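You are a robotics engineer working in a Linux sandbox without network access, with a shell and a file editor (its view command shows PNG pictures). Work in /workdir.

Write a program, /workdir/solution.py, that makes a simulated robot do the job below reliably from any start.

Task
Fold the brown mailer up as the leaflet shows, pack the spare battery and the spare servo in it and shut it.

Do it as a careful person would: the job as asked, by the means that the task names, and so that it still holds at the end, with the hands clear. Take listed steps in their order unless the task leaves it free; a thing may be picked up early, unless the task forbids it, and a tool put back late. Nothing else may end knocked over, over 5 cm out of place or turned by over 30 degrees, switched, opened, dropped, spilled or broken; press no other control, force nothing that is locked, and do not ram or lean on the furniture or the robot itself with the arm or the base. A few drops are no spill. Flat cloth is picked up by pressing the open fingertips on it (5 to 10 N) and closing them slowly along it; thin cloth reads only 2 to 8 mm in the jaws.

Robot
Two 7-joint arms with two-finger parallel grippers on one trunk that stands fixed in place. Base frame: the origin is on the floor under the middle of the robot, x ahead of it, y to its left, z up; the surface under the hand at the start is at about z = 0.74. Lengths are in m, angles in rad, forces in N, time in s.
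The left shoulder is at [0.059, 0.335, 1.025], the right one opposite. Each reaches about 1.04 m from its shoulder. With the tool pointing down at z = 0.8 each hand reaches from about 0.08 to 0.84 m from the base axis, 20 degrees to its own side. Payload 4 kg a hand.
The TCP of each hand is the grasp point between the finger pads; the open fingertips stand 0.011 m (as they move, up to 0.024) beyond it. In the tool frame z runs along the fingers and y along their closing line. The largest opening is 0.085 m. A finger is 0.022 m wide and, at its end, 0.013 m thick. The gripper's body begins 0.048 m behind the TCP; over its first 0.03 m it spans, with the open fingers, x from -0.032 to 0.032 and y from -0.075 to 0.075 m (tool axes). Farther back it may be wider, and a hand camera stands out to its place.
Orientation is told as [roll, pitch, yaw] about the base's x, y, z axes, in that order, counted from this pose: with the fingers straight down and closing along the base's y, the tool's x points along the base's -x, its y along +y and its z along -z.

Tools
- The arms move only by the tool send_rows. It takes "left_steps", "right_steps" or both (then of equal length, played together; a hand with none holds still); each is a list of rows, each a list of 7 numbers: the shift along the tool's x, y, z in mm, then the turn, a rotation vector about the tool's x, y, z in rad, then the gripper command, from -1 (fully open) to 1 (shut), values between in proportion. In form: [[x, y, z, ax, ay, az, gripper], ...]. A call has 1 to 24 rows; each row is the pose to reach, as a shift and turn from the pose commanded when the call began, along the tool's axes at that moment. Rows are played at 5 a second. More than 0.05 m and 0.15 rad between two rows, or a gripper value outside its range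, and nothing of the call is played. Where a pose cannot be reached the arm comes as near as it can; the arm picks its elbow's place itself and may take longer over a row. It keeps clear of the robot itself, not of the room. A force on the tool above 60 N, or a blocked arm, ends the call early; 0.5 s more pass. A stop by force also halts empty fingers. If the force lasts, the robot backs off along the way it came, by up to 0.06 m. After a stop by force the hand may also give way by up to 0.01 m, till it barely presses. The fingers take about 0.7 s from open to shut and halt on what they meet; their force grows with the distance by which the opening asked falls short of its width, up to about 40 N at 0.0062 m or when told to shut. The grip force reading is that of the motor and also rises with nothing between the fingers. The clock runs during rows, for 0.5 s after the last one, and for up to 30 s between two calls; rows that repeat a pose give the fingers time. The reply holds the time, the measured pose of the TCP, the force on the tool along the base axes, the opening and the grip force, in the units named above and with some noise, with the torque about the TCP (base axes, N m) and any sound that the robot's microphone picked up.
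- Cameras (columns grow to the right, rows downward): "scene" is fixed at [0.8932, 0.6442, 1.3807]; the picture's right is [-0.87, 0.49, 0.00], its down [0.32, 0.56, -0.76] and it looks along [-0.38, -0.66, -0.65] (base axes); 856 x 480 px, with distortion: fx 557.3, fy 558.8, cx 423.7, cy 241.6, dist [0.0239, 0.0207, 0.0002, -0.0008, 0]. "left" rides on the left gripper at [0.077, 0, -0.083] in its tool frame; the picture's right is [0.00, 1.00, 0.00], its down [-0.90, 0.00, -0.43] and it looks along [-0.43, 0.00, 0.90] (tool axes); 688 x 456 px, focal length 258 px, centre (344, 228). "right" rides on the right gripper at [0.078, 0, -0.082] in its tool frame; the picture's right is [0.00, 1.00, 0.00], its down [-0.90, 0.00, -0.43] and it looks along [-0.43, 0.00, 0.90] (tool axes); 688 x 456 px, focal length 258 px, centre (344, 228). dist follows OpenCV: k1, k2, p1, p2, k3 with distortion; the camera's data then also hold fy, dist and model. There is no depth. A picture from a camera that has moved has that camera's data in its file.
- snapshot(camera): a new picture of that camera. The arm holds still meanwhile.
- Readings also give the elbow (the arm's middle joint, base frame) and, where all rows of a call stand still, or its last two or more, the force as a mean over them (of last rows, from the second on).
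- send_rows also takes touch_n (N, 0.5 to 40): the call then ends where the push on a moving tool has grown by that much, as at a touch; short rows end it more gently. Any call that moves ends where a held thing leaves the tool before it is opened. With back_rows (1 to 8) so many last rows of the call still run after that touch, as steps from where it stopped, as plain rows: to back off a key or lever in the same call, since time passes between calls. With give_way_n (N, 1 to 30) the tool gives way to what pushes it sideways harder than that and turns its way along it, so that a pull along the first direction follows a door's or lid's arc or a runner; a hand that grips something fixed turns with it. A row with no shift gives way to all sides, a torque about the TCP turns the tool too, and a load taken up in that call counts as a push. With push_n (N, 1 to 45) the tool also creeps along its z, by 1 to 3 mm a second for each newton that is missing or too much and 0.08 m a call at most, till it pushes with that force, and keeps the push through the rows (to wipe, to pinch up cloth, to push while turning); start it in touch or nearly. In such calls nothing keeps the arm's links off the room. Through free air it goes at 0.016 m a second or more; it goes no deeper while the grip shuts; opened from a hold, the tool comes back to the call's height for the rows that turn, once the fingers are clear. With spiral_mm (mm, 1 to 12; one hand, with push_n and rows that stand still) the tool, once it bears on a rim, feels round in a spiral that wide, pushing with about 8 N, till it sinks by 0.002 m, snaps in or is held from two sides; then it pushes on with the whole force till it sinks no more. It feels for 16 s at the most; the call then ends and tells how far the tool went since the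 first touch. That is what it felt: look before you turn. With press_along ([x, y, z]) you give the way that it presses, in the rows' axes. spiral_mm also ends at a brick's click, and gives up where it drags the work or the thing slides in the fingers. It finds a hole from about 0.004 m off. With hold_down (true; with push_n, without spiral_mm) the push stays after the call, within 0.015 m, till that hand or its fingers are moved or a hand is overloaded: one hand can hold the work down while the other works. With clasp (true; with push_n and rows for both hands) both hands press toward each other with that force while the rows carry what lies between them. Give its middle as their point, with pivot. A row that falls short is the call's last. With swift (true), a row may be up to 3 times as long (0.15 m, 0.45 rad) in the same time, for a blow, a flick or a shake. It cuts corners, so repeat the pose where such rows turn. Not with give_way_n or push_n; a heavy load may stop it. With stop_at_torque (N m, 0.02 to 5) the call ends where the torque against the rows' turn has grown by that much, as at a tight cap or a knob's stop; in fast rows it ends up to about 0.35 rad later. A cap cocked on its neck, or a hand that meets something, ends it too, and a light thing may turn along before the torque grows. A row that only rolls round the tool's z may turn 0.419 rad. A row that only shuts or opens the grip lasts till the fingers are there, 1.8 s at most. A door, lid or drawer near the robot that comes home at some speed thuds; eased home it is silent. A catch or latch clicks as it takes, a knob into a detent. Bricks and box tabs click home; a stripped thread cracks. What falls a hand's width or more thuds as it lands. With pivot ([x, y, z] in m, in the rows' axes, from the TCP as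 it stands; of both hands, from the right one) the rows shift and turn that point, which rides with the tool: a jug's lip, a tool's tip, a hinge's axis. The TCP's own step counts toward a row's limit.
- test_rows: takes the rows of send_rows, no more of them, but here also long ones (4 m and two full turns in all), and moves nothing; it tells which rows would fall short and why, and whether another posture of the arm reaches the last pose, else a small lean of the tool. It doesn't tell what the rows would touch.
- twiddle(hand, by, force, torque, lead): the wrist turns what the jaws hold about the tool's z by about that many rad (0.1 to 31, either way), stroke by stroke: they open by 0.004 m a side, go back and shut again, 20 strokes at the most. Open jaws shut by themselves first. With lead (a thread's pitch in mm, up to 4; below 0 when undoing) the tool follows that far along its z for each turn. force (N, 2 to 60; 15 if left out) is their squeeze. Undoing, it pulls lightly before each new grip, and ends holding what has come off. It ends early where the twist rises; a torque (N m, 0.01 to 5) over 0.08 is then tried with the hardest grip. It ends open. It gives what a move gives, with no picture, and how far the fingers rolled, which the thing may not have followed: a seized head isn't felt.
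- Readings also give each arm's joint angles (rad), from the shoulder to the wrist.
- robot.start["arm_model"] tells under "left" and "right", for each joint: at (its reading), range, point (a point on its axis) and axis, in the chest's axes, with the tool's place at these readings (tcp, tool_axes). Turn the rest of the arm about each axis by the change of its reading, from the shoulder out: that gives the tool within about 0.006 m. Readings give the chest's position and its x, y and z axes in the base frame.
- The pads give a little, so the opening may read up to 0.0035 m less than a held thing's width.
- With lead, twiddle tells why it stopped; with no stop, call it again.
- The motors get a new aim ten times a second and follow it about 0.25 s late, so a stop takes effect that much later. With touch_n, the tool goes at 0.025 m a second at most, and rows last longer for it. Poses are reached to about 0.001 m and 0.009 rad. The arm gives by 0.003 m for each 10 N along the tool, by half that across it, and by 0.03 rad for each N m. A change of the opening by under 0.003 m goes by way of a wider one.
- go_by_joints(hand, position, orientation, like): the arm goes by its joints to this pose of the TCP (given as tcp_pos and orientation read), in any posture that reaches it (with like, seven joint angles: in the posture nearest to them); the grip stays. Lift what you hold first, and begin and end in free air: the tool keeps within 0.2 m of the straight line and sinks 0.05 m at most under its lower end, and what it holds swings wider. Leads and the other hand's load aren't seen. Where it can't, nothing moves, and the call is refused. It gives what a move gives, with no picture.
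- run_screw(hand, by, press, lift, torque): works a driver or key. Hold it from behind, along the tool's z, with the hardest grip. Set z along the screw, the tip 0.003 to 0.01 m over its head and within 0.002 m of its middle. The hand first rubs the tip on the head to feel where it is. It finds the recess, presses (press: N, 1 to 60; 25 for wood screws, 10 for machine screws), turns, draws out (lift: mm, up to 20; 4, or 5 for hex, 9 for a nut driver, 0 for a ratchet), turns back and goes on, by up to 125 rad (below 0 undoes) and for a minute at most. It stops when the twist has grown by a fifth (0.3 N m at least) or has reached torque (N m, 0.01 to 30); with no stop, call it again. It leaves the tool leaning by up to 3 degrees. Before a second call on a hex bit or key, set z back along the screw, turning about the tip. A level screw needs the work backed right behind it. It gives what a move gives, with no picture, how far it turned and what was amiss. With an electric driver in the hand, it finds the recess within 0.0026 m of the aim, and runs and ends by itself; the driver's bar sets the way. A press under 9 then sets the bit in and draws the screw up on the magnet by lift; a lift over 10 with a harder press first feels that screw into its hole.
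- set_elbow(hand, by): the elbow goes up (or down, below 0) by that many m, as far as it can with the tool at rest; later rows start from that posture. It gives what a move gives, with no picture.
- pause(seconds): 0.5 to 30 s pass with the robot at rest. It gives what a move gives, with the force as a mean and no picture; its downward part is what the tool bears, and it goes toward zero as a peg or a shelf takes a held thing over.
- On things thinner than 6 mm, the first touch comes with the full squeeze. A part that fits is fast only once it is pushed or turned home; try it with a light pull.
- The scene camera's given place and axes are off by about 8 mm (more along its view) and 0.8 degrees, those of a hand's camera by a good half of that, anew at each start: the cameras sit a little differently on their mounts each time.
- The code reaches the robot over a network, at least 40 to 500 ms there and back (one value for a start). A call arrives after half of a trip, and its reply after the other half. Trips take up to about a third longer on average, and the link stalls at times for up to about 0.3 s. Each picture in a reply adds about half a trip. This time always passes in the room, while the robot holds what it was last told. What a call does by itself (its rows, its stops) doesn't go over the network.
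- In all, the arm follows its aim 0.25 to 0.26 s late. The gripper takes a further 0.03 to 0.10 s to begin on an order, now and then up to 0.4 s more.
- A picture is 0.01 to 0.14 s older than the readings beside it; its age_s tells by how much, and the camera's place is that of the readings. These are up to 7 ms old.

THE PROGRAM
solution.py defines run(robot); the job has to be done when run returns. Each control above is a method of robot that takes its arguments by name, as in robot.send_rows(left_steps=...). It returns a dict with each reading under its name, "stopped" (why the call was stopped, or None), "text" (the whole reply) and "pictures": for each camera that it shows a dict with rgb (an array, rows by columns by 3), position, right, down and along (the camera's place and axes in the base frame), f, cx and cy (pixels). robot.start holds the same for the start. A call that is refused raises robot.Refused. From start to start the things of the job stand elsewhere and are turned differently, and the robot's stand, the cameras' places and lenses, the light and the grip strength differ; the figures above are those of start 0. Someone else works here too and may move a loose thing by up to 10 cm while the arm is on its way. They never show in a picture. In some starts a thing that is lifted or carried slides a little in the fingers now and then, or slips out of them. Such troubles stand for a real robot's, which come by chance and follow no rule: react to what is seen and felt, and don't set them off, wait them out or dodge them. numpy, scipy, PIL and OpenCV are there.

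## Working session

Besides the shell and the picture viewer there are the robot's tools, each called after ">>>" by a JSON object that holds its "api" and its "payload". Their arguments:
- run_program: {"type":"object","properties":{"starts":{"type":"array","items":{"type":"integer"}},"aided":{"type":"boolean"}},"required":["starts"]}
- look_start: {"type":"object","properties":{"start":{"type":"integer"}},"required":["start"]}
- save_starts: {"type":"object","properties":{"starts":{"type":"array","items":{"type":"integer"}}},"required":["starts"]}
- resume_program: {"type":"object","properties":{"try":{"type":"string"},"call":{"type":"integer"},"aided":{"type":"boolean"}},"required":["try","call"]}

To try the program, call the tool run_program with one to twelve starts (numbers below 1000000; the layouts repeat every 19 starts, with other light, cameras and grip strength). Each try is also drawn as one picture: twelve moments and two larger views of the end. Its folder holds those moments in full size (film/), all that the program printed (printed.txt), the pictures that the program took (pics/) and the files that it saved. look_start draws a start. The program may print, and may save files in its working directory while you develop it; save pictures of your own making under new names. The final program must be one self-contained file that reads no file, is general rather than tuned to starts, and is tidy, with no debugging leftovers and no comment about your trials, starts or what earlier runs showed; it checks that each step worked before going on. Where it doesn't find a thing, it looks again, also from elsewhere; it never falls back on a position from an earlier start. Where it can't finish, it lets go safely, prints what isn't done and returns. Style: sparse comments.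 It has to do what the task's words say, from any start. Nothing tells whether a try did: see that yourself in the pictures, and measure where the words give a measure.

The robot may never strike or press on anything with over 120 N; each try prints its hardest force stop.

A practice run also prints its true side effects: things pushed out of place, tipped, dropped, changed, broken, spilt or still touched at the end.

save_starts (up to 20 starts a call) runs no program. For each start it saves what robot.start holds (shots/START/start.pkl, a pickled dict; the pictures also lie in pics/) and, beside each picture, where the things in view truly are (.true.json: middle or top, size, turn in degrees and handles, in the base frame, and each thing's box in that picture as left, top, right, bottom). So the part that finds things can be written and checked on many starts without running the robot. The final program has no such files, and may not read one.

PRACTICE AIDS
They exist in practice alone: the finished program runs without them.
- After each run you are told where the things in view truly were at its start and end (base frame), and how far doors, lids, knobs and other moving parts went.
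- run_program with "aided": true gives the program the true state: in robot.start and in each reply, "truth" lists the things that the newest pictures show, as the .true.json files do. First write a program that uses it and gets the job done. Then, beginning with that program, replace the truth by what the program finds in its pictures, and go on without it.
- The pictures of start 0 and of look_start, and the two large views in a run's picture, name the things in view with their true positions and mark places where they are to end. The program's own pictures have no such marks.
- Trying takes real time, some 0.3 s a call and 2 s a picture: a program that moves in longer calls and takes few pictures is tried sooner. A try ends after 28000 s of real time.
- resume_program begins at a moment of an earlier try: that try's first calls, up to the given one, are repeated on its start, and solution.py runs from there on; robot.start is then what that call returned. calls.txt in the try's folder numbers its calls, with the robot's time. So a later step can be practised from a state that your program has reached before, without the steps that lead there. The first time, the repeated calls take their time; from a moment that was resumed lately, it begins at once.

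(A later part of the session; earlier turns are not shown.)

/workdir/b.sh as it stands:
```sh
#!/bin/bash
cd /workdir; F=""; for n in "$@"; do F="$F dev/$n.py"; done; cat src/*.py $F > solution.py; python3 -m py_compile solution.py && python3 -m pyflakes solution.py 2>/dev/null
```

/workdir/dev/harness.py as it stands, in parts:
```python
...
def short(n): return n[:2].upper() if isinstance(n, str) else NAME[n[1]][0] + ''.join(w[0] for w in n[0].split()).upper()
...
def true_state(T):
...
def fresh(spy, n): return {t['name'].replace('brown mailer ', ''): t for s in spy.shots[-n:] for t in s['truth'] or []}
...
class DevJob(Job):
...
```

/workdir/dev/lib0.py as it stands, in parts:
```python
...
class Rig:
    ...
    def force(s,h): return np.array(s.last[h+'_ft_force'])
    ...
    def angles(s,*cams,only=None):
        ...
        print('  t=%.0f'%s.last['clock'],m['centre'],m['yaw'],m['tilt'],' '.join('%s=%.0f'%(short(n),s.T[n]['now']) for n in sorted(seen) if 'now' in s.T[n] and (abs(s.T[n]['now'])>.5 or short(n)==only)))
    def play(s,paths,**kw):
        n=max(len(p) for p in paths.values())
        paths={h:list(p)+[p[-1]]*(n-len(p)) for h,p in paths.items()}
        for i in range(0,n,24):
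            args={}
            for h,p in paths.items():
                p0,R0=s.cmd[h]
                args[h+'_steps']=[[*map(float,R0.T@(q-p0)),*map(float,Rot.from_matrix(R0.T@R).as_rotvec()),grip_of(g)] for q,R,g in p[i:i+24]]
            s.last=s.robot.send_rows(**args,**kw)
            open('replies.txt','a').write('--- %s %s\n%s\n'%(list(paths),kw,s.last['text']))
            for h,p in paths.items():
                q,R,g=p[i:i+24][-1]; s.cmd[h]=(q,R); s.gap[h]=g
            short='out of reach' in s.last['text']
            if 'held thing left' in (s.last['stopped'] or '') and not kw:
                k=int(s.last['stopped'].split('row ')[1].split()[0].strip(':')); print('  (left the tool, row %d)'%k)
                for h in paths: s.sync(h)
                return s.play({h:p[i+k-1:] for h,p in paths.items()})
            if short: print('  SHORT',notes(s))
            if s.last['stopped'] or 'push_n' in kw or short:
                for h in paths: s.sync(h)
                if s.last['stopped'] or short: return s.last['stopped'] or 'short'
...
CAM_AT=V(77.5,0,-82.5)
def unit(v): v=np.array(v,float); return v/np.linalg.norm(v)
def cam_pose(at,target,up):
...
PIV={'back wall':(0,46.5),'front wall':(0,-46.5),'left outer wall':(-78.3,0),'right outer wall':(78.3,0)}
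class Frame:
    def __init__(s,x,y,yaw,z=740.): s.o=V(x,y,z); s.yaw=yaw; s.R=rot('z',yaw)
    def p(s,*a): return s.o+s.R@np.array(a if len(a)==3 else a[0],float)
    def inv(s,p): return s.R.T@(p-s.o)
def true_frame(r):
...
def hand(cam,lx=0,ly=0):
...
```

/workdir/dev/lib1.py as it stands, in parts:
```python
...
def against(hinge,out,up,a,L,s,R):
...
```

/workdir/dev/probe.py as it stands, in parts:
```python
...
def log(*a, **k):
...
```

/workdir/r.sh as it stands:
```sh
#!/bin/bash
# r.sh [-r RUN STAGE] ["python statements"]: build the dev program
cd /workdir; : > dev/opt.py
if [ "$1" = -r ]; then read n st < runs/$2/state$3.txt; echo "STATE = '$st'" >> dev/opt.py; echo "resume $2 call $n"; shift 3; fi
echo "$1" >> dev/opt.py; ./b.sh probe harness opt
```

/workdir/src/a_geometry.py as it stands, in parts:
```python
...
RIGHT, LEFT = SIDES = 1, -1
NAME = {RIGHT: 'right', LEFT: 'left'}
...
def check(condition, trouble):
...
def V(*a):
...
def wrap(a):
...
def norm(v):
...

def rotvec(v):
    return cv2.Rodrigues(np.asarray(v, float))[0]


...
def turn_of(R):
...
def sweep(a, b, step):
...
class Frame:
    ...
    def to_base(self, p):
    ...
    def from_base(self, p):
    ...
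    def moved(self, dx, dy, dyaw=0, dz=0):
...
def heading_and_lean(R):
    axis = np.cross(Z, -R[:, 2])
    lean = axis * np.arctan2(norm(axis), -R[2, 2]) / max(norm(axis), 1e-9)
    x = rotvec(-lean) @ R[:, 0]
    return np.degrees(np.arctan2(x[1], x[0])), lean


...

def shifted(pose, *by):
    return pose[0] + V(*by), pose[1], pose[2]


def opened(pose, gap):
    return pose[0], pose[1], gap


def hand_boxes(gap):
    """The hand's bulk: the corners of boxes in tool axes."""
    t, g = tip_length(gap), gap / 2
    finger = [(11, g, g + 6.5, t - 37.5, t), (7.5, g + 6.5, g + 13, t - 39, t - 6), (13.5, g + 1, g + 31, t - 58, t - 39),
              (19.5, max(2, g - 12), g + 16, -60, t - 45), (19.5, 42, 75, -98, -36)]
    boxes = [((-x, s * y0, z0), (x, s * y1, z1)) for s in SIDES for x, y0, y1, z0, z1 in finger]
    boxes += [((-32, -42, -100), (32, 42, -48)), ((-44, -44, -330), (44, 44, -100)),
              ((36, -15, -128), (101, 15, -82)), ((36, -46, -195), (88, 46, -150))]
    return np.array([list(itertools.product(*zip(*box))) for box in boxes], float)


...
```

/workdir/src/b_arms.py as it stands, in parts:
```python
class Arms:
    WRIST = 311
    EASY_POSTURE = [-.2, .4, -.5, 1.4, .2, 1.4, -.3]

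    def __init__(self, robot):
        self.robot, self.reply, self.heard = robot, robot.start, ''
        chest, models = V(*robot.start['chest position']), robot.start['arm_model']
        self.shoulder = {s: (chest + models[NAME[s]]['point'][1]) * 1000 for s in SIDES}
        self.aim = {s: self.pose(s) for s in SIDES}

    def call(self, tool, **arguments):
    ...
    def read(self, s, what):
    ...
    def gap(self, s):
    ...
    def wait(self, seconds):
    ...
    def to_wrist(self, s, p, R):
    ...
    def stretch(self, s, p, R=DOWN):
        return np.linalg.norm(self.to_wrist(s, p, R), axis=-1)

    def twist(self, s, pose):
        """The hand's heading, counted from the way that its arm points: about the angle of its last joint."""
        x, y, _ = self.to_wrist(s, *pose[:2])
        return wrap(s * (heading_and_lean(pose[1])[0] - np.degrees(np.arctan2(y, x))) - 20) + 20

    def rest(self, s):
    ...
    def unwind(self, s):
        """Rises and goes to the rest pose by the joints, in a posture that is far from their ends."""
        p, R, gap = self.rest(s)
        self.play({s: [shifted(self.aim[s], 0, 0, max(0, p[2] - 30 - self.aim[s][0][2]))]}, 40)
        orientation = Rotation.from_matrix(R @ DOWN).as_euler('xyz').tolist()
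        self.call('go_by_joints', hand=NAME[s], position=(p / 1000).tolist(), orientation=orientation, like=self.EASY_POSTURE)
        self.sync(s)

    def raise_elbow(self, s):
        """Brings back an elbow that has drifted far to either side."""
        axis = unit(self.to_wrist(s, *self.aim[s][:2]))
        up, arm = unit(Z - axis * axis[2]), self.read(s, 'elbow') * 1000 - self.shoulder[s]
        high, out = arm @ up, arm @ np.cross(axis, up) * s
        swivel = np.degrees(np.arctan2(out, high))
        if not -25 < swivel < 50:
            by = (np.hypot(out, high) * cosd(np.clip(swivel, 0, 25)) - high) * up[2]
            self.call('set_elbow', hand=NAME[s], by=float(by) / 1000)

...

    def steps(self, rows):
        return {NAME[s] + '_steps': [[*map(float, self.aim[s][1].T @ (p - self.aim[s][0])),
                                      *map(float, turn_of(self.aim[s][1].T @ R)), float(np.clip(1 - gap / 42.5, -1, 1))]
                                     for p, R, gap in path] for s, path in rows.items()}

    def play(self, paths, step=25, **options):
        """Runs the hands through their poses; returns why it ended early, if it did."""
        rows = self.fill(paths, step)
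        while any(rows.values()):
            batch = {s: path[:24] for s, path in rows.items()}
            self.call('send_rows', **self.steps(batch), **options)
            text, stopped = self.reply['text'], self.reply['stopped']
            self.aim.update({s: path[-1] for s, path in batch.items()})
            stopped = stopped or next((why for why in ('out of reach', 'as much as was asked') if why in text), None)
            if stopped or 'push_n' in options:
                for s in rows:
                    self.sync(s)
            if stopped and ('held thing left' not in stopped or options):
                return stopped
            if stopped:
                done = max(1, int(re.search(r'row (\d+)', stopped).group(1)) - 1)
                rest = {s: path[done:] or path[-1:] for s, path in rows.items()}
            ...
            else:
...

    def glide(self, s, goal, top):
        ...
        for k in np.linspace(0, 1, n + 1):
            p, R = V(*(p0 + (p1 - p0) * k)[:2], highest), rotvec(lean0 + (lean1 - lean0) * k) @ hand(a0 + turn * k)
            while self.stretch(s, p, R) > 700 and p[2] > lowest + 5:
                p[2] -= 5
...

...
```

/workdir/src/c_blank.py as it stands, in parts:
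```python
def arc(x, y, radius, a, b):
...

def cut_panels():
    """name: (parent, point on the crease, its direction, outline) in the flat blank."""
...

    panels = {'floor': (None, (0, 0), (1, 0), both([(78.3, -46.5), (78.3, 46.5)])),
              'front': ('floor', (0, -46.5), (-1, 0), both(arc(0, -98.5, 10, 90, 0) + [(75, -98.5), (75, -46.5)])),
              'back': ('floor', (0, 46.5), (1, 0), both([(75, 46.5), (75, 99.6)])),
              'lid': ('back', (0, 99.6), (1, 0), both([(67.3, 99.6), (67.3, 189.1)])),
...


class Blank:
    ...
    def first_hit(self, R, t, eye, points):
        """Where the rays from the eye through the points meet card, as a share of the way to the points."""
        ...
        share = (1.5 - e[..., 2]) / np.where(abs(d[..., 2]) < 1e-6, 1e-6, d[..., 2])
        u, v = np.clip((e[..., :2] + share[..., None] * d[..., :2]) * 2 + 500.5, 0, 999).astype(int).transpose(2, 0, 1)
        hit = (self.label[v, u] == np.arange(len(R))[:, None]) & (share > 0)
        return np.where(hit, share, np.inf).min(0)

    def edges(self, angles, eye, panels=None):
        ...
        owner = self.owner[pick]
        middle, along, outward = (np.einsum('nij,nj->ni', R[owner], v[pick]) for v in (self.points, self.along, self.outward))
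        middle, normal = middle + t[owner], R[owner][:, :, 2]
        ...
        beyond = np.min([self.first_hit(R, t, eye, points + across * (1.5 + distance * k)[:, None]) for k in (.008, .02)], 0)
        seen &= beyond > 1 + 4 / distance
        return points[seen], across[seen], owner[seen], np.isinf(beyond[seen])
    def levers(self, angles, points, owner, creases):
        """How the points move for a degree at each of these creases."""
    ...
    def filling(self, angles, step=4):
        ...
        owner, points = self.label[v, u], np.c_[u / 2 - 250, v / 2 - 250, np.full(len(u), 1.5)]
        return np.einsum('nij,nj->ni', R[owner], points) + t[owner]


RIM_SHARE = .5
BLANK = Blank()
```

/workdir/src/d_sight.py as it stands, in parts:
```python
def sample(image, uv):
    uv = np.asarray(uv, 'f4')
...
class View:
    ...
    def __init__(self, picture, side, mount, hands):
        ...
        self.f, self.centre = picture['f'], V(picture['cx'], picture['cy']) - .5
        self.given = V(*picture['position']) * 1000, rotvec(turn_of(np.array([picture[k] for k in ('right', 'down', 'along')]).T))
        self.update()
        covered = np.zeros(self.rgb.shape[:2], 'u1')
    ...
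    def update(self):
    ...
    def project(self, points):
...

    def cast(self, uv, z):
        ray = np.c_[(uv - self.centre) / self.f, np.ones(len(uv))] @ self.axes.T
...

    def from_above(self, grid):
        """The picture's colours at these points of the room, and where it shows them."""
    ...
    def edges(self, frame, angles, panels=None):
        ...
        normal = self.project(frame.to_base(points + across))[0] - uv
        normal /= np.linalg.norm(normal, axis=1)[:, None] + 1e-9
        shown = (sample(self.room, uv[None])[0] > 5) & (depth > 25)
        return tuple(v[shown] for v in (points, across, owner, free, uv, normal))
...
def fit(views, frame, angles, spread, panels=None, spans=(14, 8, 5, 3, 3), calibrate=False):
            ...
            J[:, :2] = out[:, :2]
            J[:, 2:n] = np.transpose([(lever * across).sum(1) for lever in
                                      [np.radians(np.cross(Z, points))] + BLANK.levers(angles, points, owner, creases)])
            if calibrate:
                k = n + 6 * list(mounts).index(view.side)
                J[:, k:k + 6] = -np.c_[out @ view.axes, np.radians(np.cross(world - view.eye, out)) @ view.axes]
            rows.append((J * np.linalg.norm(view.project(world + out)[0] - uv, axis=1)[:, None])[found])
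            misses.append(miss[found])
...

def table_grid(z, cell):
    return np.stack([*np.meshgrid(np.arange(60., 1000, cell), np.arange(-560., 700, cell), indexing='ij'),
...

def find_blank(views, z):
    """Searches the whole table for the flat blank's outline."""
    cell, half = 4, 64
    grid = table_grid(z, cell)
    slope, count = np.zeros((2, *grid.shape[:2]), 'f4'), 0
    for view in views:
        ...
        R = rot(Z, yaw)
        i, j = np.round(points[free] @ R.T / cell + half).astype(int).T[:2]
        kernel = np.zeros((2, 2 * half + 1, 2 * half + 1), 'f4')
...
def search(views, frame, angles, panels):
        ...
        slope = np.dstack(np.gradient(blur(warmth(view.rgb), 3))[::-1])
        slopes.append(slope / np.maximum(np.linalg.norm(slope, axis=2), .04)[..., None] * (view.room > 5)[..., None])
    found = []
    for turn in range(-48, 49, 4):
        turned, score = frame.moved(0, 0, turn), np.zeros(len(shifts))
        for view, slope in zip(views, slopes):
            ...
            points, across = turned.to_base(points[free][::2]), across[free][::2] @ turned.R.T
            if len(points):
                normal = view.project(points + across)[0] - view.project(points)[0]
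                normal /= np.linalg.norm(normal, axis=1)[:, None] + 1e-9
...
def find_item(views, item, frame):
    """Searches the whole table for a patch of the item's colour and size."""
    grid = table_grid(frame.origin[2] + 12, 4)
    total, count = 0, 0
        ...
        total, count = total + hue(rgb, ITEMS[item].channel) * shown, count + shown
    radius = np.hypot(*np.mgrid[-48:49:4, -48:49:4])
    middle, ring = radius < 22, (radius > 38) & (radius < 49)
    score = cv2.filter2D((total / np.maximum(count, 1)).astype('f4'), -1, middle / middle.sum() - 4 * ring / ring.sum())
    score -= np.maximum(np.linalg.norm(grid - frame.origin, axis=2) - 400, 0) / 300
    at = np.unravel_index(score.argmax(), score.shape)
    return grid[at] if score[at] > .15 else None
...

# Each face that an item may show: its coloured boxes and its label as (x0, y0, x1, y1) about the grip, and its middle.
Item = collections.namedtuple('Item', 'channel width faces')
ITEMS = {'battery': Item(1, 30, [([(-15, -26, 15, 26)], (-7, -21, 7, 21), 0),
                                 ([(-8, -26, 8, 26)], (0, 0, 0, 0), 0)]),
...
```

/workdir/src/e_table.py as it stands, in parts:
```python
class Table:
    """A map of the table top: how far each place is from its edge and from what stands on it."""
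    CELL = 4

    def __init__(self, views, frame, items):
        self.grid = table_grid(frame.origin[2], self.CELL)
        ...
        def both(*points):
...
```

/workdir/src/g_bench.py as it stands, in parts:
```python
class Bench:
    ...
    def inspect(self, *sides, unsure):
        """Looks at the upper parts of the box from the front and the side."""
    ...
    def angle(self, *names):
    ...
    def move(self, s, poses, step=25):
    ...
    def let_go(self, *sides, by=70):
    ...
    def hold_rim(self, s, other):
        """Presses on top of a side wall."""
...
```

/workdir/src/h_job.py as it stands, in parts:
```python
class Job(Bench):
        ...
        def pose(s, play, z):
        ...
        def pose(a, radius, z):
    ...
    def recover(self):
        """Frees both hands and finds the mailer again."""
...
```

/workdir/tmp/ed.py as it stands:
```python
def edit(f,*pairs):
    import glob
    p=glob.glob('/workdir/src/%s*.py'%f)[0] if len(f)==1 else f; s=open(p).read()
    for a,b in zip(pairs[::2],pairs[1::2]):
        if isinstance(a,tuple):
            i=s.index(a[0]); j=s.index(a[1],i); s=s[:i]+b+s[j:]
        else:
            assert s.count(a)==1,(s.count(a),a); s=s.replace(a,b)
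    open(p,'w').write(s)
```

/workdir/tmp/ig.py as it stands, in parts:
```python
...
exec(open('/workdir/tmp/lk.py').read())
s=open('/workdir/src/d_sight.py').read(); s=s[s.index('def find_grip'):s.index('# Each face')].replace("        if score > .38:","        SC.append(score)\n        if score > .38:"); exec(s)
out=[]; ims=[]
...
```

View /workdir/tmp/a.png

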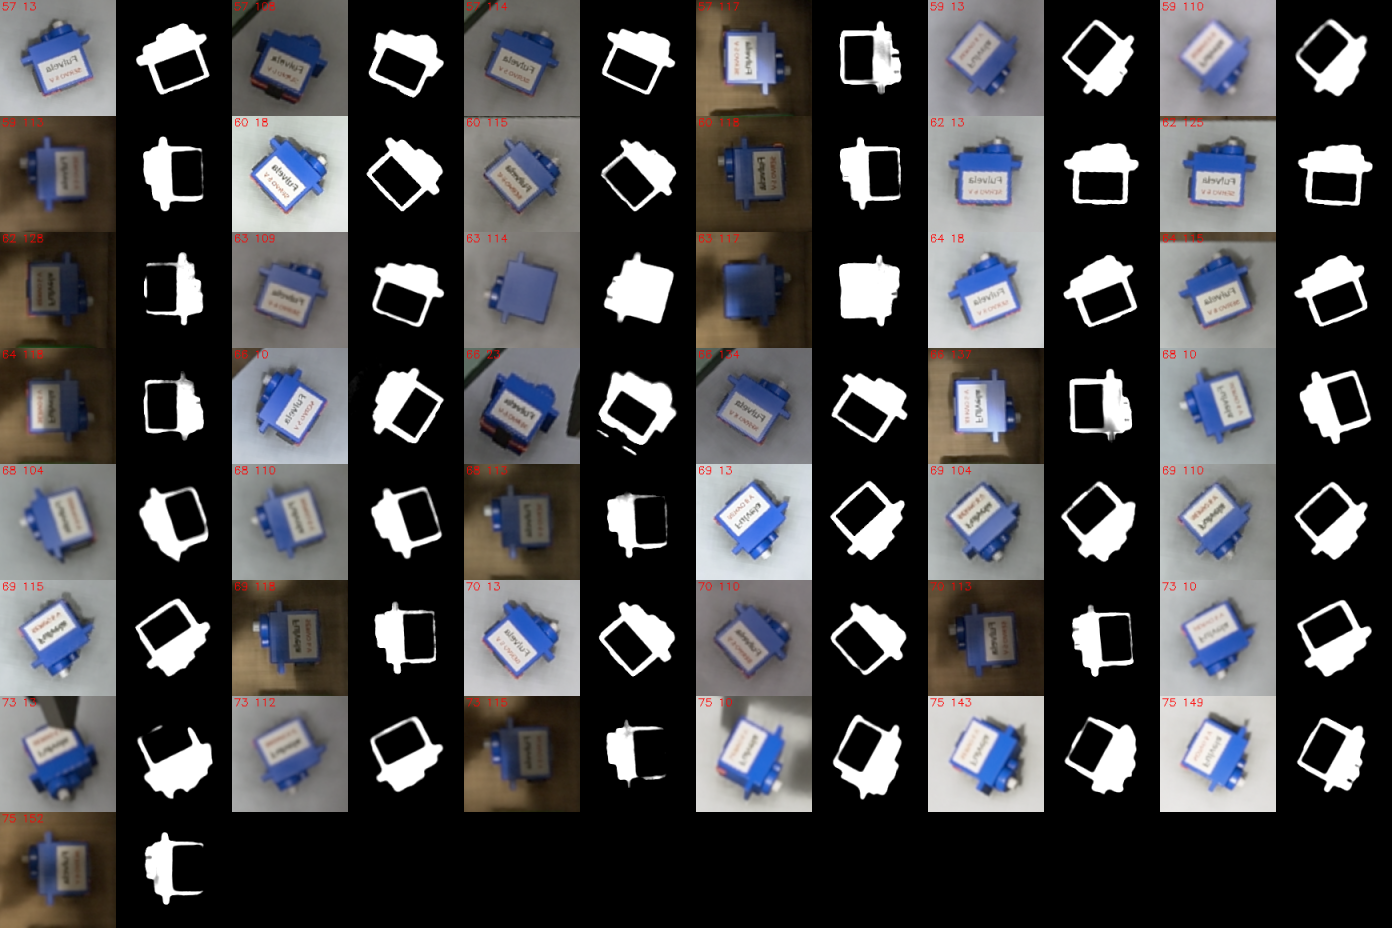

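```bash
cd /workdir/tmp; python3 - <<'EOF'
from ed import edit
edit('h', ("    def square_up(self):", "    def recover(self):"), '''    def square_up(self):
        """Pushes the back and the front wall upright if shutting the lid has left them leaning out."""
        for end, wall, limit in (1, 'back', 97), (-1, 'front', 94):
            if self.angles[wall] < 87:
                path = [against(V(26, end * 46.5, 1.5), end * Y, a, 52, 14, hand(180, 20))
                        for a in sweep(self.angles[wall] - 8, limit, 3)]
                above = shifted(path[0], 0, end * 5, 100)
                self.hold_rim(LEFT, above)
                self.move(RIGHT, [shifted(above, 0, 0, -70)] + path + path[::-1] + [above])
                self.angles[wall] = 90
        self.check_lid()

    def check_lid(self):
        self.let_go()
        self.arms.wait(3)
        self.inspect(*SIDES, unsure={'lid': (0, 102)})
        check(sum(self.angle('back', 'lid')) > 168, 'the lid did not stay shut')

''', ("        self.let_go()\n        self.arms.wait(3)\n        self.angles.update(back=91", "\n    def square_up"), """        self.angles.update(front=86, back=90, lid=91, tuck=88)
        self.check_lid()
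""")
EOF
cd ..; cat > dev/x3.py <<'EOF'
def truth_now(self, tag):
    spy = self.arms.robot; spy.snapshot(camera='scene'); T = fresh(spy, 1); F, A = true_state(T)
    log('   %-28s' % tag, 'g%.1f f%s' % (self.arms.gap(RIGHT), self.arms.force(RIGHT)), ' '.join('%s=%.1f' % (short(k), A[k]) for k in ('front', 'back', 'lid', 'tuck', ('wing', 1), ('wing', -1)) if k in A))
def square_up(self):
    log('est', self.angle('front', 'back', 'lid', 'tuck')); end = -1
    for limit in 90, 93, 96, 99:
        path = [against(V(26, end * 46.5, 1.5), end * Y, a, 52, 14, hand(180, 20)) for a in sweep(76, limit, 3)]
        above = shifted(path[0], 0, end * 5, 100)
        self.hold_rim(LEFT, above)
        self.move(RIGHT, [shifted(above, 0, 0, -70)] + path); truth_now(self, str(limit))
        self.move(RIGHT, path[::-1] + [above]); truth_now(self, 'off')
    self.angles['front'] = 90
    self.check_lid(); self.arms.wait(20); truth_now(self, 'end')
DevJob.square_up = square_up
EOF
./r.sh -r 061_start50 15 "OVERRIDE=False
$(cat dev/x3.py)"; python3 tmp/fake.py 067_start66
```

```text
resume 061_start50 call 371
  pick servo [ 391.3 -159.3  769.3] heading 13 crowding 0.0
  parked servo [ 517.2 -298.2  769.3] crowding 0.0
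  pick battery [415.3 -51.3 769.3] heading 13 crowding 0.0
  parked battery [ 634.2 -426.8  769.3] crowding 0.0
  pick battery [ 628.2 -427.2  768.7] heading 127 crowding 0.8
  pick servo [ 515.2 -295.5  769.3] heading 127 crowding 0.0
067_start66 left 0 rows 3842.5 cpu 20
```

>>> {"api": "resume_program", "payload": {"try": "061_start50", "call": 371, "aided": true}}

```text
start 50: the program ran to its end; ended at 890 s after 59 calls; force stops 0; side effects: none; picture: runs/068_start50/film.png
truly, at the start (base frame, m): brown mailer middle [0.492, 0.153, 0.741], turned -64.0 degrees; spare battery middle [0.541, -0.124, 0.748], turned -129.0 degrees; brown mailer inside top [0.496, 0.155, 0.743], turned -64.0 degrees; spare servo middle [0.386, -0.077, 0.749], turned -43.0 degrees; brown mailer left back ear middle [0.514, 0.27, 0.741], turned to 0.0 degrees (shut 90.0, open 0.0); brown mailer left outer wall middle [0.445, 0.247, 0.741], turned to -0.0 degrees (shut 90.0, open 0.0); brown mailer back wall middle [0.558, 0.186, 0.741], turned to -0.0 degrees (shut 90.0, open 0.0); brown mailer left wall top middle [0.432, 0.274, 0.741], turned to -0.0 degrees (shut 90.0, open 0.0); brown mailer left inner wall middle [0.419, 0.3, 0.741], turned to -0.0 degrees (shut 90.0, open 0.0); brown mailer left front ear middle [0.386, 0.206, 0.741], turned to -0.0 degrees (shut 90.0, open 0.0); brown mailer left lid wing middle [0.583, 0.295, 0.741], turned to 0.0 degrees (shut 90.0, open 0.0); brown mailer front wall middle [0.427, 0.121, 0.741], turned to 0.0 degrees (shut 90.0, open 0.0); brown mailer lid middle [0.621, 0.218, 0.741], turned to -0.0 degrees (shut 90.0, open 0.0); brown mailer right back ear middle [0.598, 0.1, 0.741], turned to 0.0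 degrees (shut 90.0, open 0.0); brown mailer right outer wall middle [0.539, 0.059, 0.741], turned to -0.0 degrees (shut 90.0, open 0.0); brown mailer right lid wing middle [0.66, 0.141, 0.741], turned to 0.0 degrees (shut 90.0, open 0.0)
truly, at the end (base frame, m): brown mailer middle [0.458, 0.014, 0.741], turned -91.0 degrees; brown mailer left wall top middle [0.459, 0.089, 0.794], turned to 94.1 degrees (shut 90.0, open 0.0); brown mailer right wall top middle [0.456, -0.062, 0.794], turned to 94.0 degrees (shut 90.0, open 0.0); brown mailer left outer wall middle [0.459, 0.092, 0.768], turned to 89.5 degrees (shut 90.0, open 0.0); brown mailer right outer wall middle [0.456, -0.065, 0.768], turned to 89.5 degrees (shut 90.0, open 0.0); brown mailer right lid wing middle [0.458, -0.052, 0.774], turned to 94.9 degrees (shut 90.0, open 0.0); brown mailer left lid wing middle [0.46, 0.078, 0.774], turned to 97.2 degrees (shut 90.0, open 0.0); brown mailer right inner wall middle [0.456, -0.058, 0.768], turned to 85.2 degrees (shut 90.0, open 0.0); brown mailer left inner wall middle [0.459, 0.085, 0.768], turned to 85.1 degrees (shut 90.0, open 0.0); brown mailer lid middle [0.458, 0.014, 0.793], turned to 91.6 degrees (shut 90.0, open 0.0); brown mailer front wall middle [0.411, 0.014, 0.768], turned to 89.7 degrees (shut 90.0, open 0.0); brown mailer back wall middle [0.504, 0.013, 0.768], turned to 90.8 degrees (shut 90.0, open 0.0); red plug middle [0.684, -0.353, 0.746], turned 0.0 degrees; push-on knob middle [0.378, 0.567, 0.748], turned -94.0 degrees; plug-in relay middle [0.448, 0.567, 0.755], turned -97.0 degrees
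truly, parts that move: brown mailer left back ear turns from 90 (shut) to 0 (open) degrees: 0 at the start, 0 to 0 on the way, 0 at the end; brown mailer left outer wall turns from 90 (shut) to 0 (open) degrees: -0 at the start, -0 to 90.5 on the way, 89.5 at the end; brown mailer back wall turns from 90 (shut) to 0 (open) degrees: -0 at the start, -0 to 91.4 on the way, 90.8 at the end; brown mailer left wall top turns from 90 (shut) to 0 (open) degrees: -0 at the start, -0 to 94.1 on the way, 94.1 at the end; brown mailer left inner wall turns from 90 (shut) to 0 (open) degrees: -0 at the start, -0 to 85.2 on the way, 85.1 at the end; brown mailer left front ear turns from 90 (shut) to 0 (open) degrees: -0 at the start, -0 to 90 on the way, 90 at the end; brown mailer left lid wing turns from 90 (shut) to 0 (open) degrees: 0 at the start, 0 to 97.3 on the way, 97.2 at the end; brown mailer front wall turns from 90 (shut) to 0 (open) degrees: 0 at the start, 0 to 89.7 on the way, 89.7 at the end
```

```bash
cd /workdir; cat runs/068_start50/log.txt | cut -c1-150 | grep -v hold_rim
```

```text
== 15 shutting the lid[] call 0 t=766
  look1 n=16 inspect:967  (455 14 -93) err -0.3 -0.2 0.5 | FR=87 BA=91 ?LI=92[85] TU=88 rO=90 rT=94 rI=85 rW=95[108] lO=90 lT=94 lI=85 lW=97[112]
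== 16 squaring the box[] call 14 t=812
est [np.float64(86.0208274805738), np.float64(91.42067672676515), np.float64(84.5758313701441), np.float64(88.63915543039474)]
   90                           g0.0 f[-0.6  0.5  0. ] FR=86.9 BA=91.0 LI=91.7 TU=87.7 lW=97.2
   off                          g0.0 f[-0.2 -0.6  0.2] FR=86.9 BA=91.0 LI=91.6 TU=87.7 lW=97.2
   93                           g0.0 f[-3.3 -0.1 -0.6] FR=88.0 BA=91.0 LI=91.6 TU=87.9 lW=97.2
   off                          g0.0 f[ 0.  -1.6  0.4] FR=88.2 BA=91.0 LI=91.5 TU=87.9 lW=97.2
   96                           g0.0 f[-2.2 -0.9  1.1] FR=89.5 BA=91.0 LI=91.5 TU=88.0 rW=94.9 lW=97.2
   off                          g0.0 f[0.7 0.2 0. ] FR=89.5 BA=91.0 LI=91.4 TU=88.0 rW=94.9 lW=97.2
     n=46 square_up:1683 r[-5.  0.  2.] g0 l[-2.  1. 34.] g0  
   99                           g0.0 f[-4.6  0.2  1.7] FR=89.7 BA=90.8 LI=91.6 TU=87.9 rW=94.9 lW=97.2
   off                          g0.0 f[-0.5 -0.1  0.3] FR=89.7 BA=90.8 LI=91.6 TU=87.9 rW=94.9 lW=97.2
  look7 n=56 inspect:967  (458 14 -91) err -0.6 0.2 0.4 | FR=90 BA=91 ?LI=92[84] rO=90 rT=94 rI=85 rW=95[108] lO=90 lT=94 lI=85 lW=97[112]
   end                          g85.3 f[0.  0.4 0.1] FR=89.7 BA=90.8 LI=91.6 rW=94.9 lW=97.2
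END DONE t=890 FR=90 BA=91 LI=92 TU=88 rFE=89 rO=90 rT=94 rI=85 rW=95 lFE=90 lO=90 lT=94 lI=85 lW=97
```

```bash
cd /workdir; cp -r src src_before_tidy
cd tmp; python3 - <<'EOF'
from ed import edit
# geometry
edit('a', """    finger = [(11, g, g + 6.5, t - 37.5, t), (7.5, g + 6.5, g + 13, t - 39, t - 6), (13.5, g + 1, g + 31, t - 58, t - 39),
              (19.5, max(2, g - 12), g + 16, -60, t - 45), (19.5, 42, 75, -98, -36)]
""", """    finger = [(11, g, g + 6.5, t - 37.5, t), (7.5, g + 6.5, g + 13, t - 39, t - 6),
              (13.5, g + 1, g + 31, t - 58, t - 39), (19.5, max(2, g - 12), g + 16, -60, t - 45),
              (19.5, 42, 75, -98, -36)]
""", """def unit(v):""", """def lengths(vectors):
    return np.linalg.norm(vectors, axis=-1)


def unit(v):""", """def rotvec(v):""", """def bearing(v):
    return np.degrees(np.arctan2(v[1], v[0]))


def rotvec(v):""", """    x = rotvec(-lean) @ R[:, 0]
    return np.degrees(np.arctan2(x[1], x[0])), lean
""", """    return bearing(rotvec(-lean) @ R[:, 0]), lean
""", """class Frame:
""", """class Frame:
    \"\"\"A place on the table and a turn about the upright.\"\"\"

""", """def shifted(pose, *by):
    return pose[0] + V(*by), pose[1], pose[2]
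""", """def shifted(pose, *by):
    return pose[0] + V(*by), pose[1], pose[2]


def withdrawn(pose, by):
    return shifted(pose, *-by * pose[1][:, 2])
""")
# arms
edit('b', """class Arms:
""", """class Arms:
    \"\"\"Moves the hands through poses given in the base frame.\"\"\"
""", "        return np.linalg.norm(self.to_wrist(s, p, R), axis=-1)", "        return lengths(self.to_wrist(s, p, R))",
"""        x, y, _ = self.to_wrist(s, *pose[:2])
        return wrap(s * (heading_and_lean(pose[1])[0] - np.degrees(np.arctan2(y, x))) - 20) + 20
""", """        return wrap(s * (heading_and_lean(pose[1])[0] - bearing(self.to_wrist(s, *pose[:2]))) - 20) + 20
""", "        p, R, gap = self.rest(s)", "        p, R, _ = self.rest(s)",
"position=(p / 1000).tolist(), orientation=orientation, like=self.EASY_POSTURE)", "position=(p / 1000).tolist(), orientation=orientation,\n                  like=self.EASY_POSTURE)",
"swivel = np.degrees(np.arctan2(out, high))", "swivel = bearing((high, out))",
("    def steps(self, rows):", "    def play("), """    def row(self, s, pose):
        (p0, R0, _), (p, R, gap) = self.aim[s], pose
        return V(*R0.T @ (p - p0), *turn_of(R0.T @ R), np.clip(1 - gap / 42.5, -1, 1)).tolist()

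""", """            self.call('send_rows', **self.steps(batch), **options)
""", """            steps = {NAME[s] + '_steps': [self.row(s, pose) for pose in path] for s, path in batch.items()}
            self.call('send_rows', **steps, **options)
""", """            p, R = V(*(p0 + (p1 - p0) * k)[:2], highest), rotvec(lean0 + (lean1 - lean0) * k) @ hand(a0 + turn * k)
""", """            p = V(*(p0 + (p1 - p0) * k)[:2], highest)
            R = rotvec(lean0 + (lean1 - lean0) * k) @ hand(a0 + turn * k)
""")
# blank
edit('c', """              'front': ('floor', (0, -46.5), (-1, 0), both(arc(0, -98.5, 10, 90, 0) + [(75, -98.5), (75, -46.5)])),
""", """              'front': ('floor', (0, -46.5), (-1, 0), both(arc(0, -98.5, 10, 90, 0) + [(75, -98.5), (75, -46.5)])),
""", """        u, v = np.clip((e[..., :2] + share[..., None] * d[..., :2]) * 2 + 500.5, 0, 999).astype(int).transpose(2, 0, 1)
""", """        spots = e[..., :2] + share[..., None] * d[..., :2]
        u, v = np.clip(spots * 2 + 500.5, 0, 999).astype(int).transpose(2, 0, 1)
""", ("        middle, along, outward = (np.einsum", "        seen &= beyond"), """        middle, along, outward = (turned(R[owner], v[pick]) for v in (self.points, self.along, self.outward))
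        middle, normal = middle + t[owner], R[owner][:, :, 2]
        ray = middle - eye
        distance = lengths(ray)
        across = np.cross(ray, along)
        length = lengths(across)
        across *= (np.sign((across * outward).sum(1)) / (length + 1e-9))[:, None]
        near, outer = -np.sign((ray * normal).sum(1)), np.sign((across * normal).sum(1))
        points = middle + normal * (.75 * (near + outer))[:, None]
        seen = (self.first_hit(R, t, eye, points) > 1 - 4 / distance) & (length > .3 * distance)
        beside = [points + across * (1.5 + distance * k)[:, None] for k in (.008, .02)]
        beyond = np.min([self.first_hit(R, t, eye, spots) for spots in beside], 0)
""", "return np.einsum('nij,nj->ni', R[owner], points) + t[owner]", "return turned(R[owner], points) + t[owner]",
"RIM_SHARE = .5\n", "", "def cut_panels():", """def turned(rotations, vectors):
    return np.einsum('nij,nj->ni', rotations, vectors)


def cut_panels():""")
# sight
edit('d', "def sample(image, uv):", """# A face that an item may show: its coloured boxes and its label as (x0, y0, x1, y1) about the grip, and its middle.
Face = collections.namedtuple('Face', 'boxes label offset')
Item = collections.namedtuple('Item', 'channel width faces')
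ITEMS = {'battery': Item(1, 30, [Face([(-15, -26, 15, 26)], (-7, -21, 7, 21), 0),
                                 Face([(-8, -26, 8, 26)], (0, 0, 0, 0), 0)]),
         'servo': Item(2, 33, [Face([(-16.5, -9.5, 16.5, 21.5), (-22.5, 14.5, 22.5, 18), (-8, 21, 8, 26)],
                                    (-14, -10, 14, 11), 8),
                               Face([(-8.5, -17, 8.5, 17)], (0, 0, 0, 0), 0)])}


def sample(image, uv):""",
"""        self.given = V(*picture['position']) * 1000, rotvec(turn_of(np.array([picture[k] for k in ('right', 'down', 'along')]).T))
""", """        axes = np.array([picture[k] for k in ('right', 'down', 'along')]).T
        self.given = V(*picture['position']) * 1000, rotvec(turn_of(axes))
""", ("    def cast(self, uv, z):", "    def from_above"), "",
"        normal /= np.linalg.norm(normal, axis=1)[:, None] + 1e-9\n        shown", "        normal /= lengths(normal)[:, None] + 1e-9\n        shown",
"""            J[:, 2:n] = np.transpose([(lever * across).sum(1) for lever in
                                      [np.radians(np.cross(Z, points))] + BLANK.levers(angles, points, owner, creases)])
""", """            levers = [np.radians(np.cross(Z, points))] + BLANK.levers(angles, points, owner, creases)
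            J[:, 2:n] = np.transpose([(lever * across).sum(1) for lever in levers])
""", "np.linalg.norm(view.project(world + out)[0] - uv, axis=1)", "lengths(view.project(world + out)[0] - uv)",
("def table_grid(z, cell):", "def find_blank"), """def level_grid(xs, ys, z):
    return np.stack(np.meshgrid(xs, ys, [z], indexing='ij'), -1)[:, :, 0]


def table_grid(z):
    return level_grid(np.arange(60., 1000, CELL), np.arange(-560., 700, CELL), z)


""", """    cell, half = 4, 64
    grid = table_grid(z, cell)
""", """    grid, half = table_grid(z), 64
""", "R.T / cell + half", "R.T / CELL + half",
"""        slopes.append(slope / np.maximum(np.linalg.norm(slope, axis=2), .04)[..., None] * (view.room > 5)[..., None])
""", """        slopes.append(slope * ((view.room > 5) / np.maximum(lengths(slope), .04))[..., None])
""", ("        turned, score = frame.moved(0, 0, turn)", "            if len(points):\n                normal = view"), """        trial, score = frame.moved(0, 0, turn), np.zeros(len(shifts))
        for view, slope in zip(views, slopes):
            points, across, _, free = BLANK.edges(angles, trial.from_base(view.eye), panels)
            points, across = trial.to_base(points[free][::2]), across[free][::2] @ trial.R.T
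""", "                normal /= np.linalg.norm(normal, axis=1)[:, None] + 1e-9", "                normal /= lengths(normal)[:, None] + 1e-9",
"table_grid(frame.origin[2] + 12, 4)", "table_grid(frame.origin[2] + 12)", "np.mgrid[-48:49:4, -48:49:4]", "np.mgrid[-48:49:CELL, -48:49:CELL]",
"""    score = cv2.filter2D((total / np.maximum(count, 1)).astype('f4'), -1, middle / middle.sum() - 4 * ring / ring.sum())
    score -= np.maximum(np.linalg.norm(grid - frame.origin, axis=2) - 400, 0) / 300
""", """    colour = (total / np.maximum(count, 1)).astype('f4')
    score = cv2.filter2D(colour, -1, middle / middle.sum() - 4 * ring / ring.sum())
    score -= np.maximum(lengths(grid - frame.origin) - 400, 0) / 300
""")
p='/workdir/src/d_sight.py'; s=open(p).read(); s=s[:s.index('\n\n# Each face')]; s=s.replace("# A face that an item", "CELL = 4\n\n# A face that an item"); open(p,'w').write(s)
EOF
cd ..; tail -c 200 src/d_sight.py | cat -A | tail -3; head -c 20 src/e_table.py | cat -A; tail -c 30 src/c_blank.py | cat -A; head -c 30 src/d_sight.py | cat -A
```

```text
        if score > .38:$
            return Frame(x, y, yaw, near[2] - 12), offset$
    return None$
class Table:$
    """ t[owner]$
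$
$
BLANK = Blank()$
$
$
CELL = 4$
$
# A face that an ite
```

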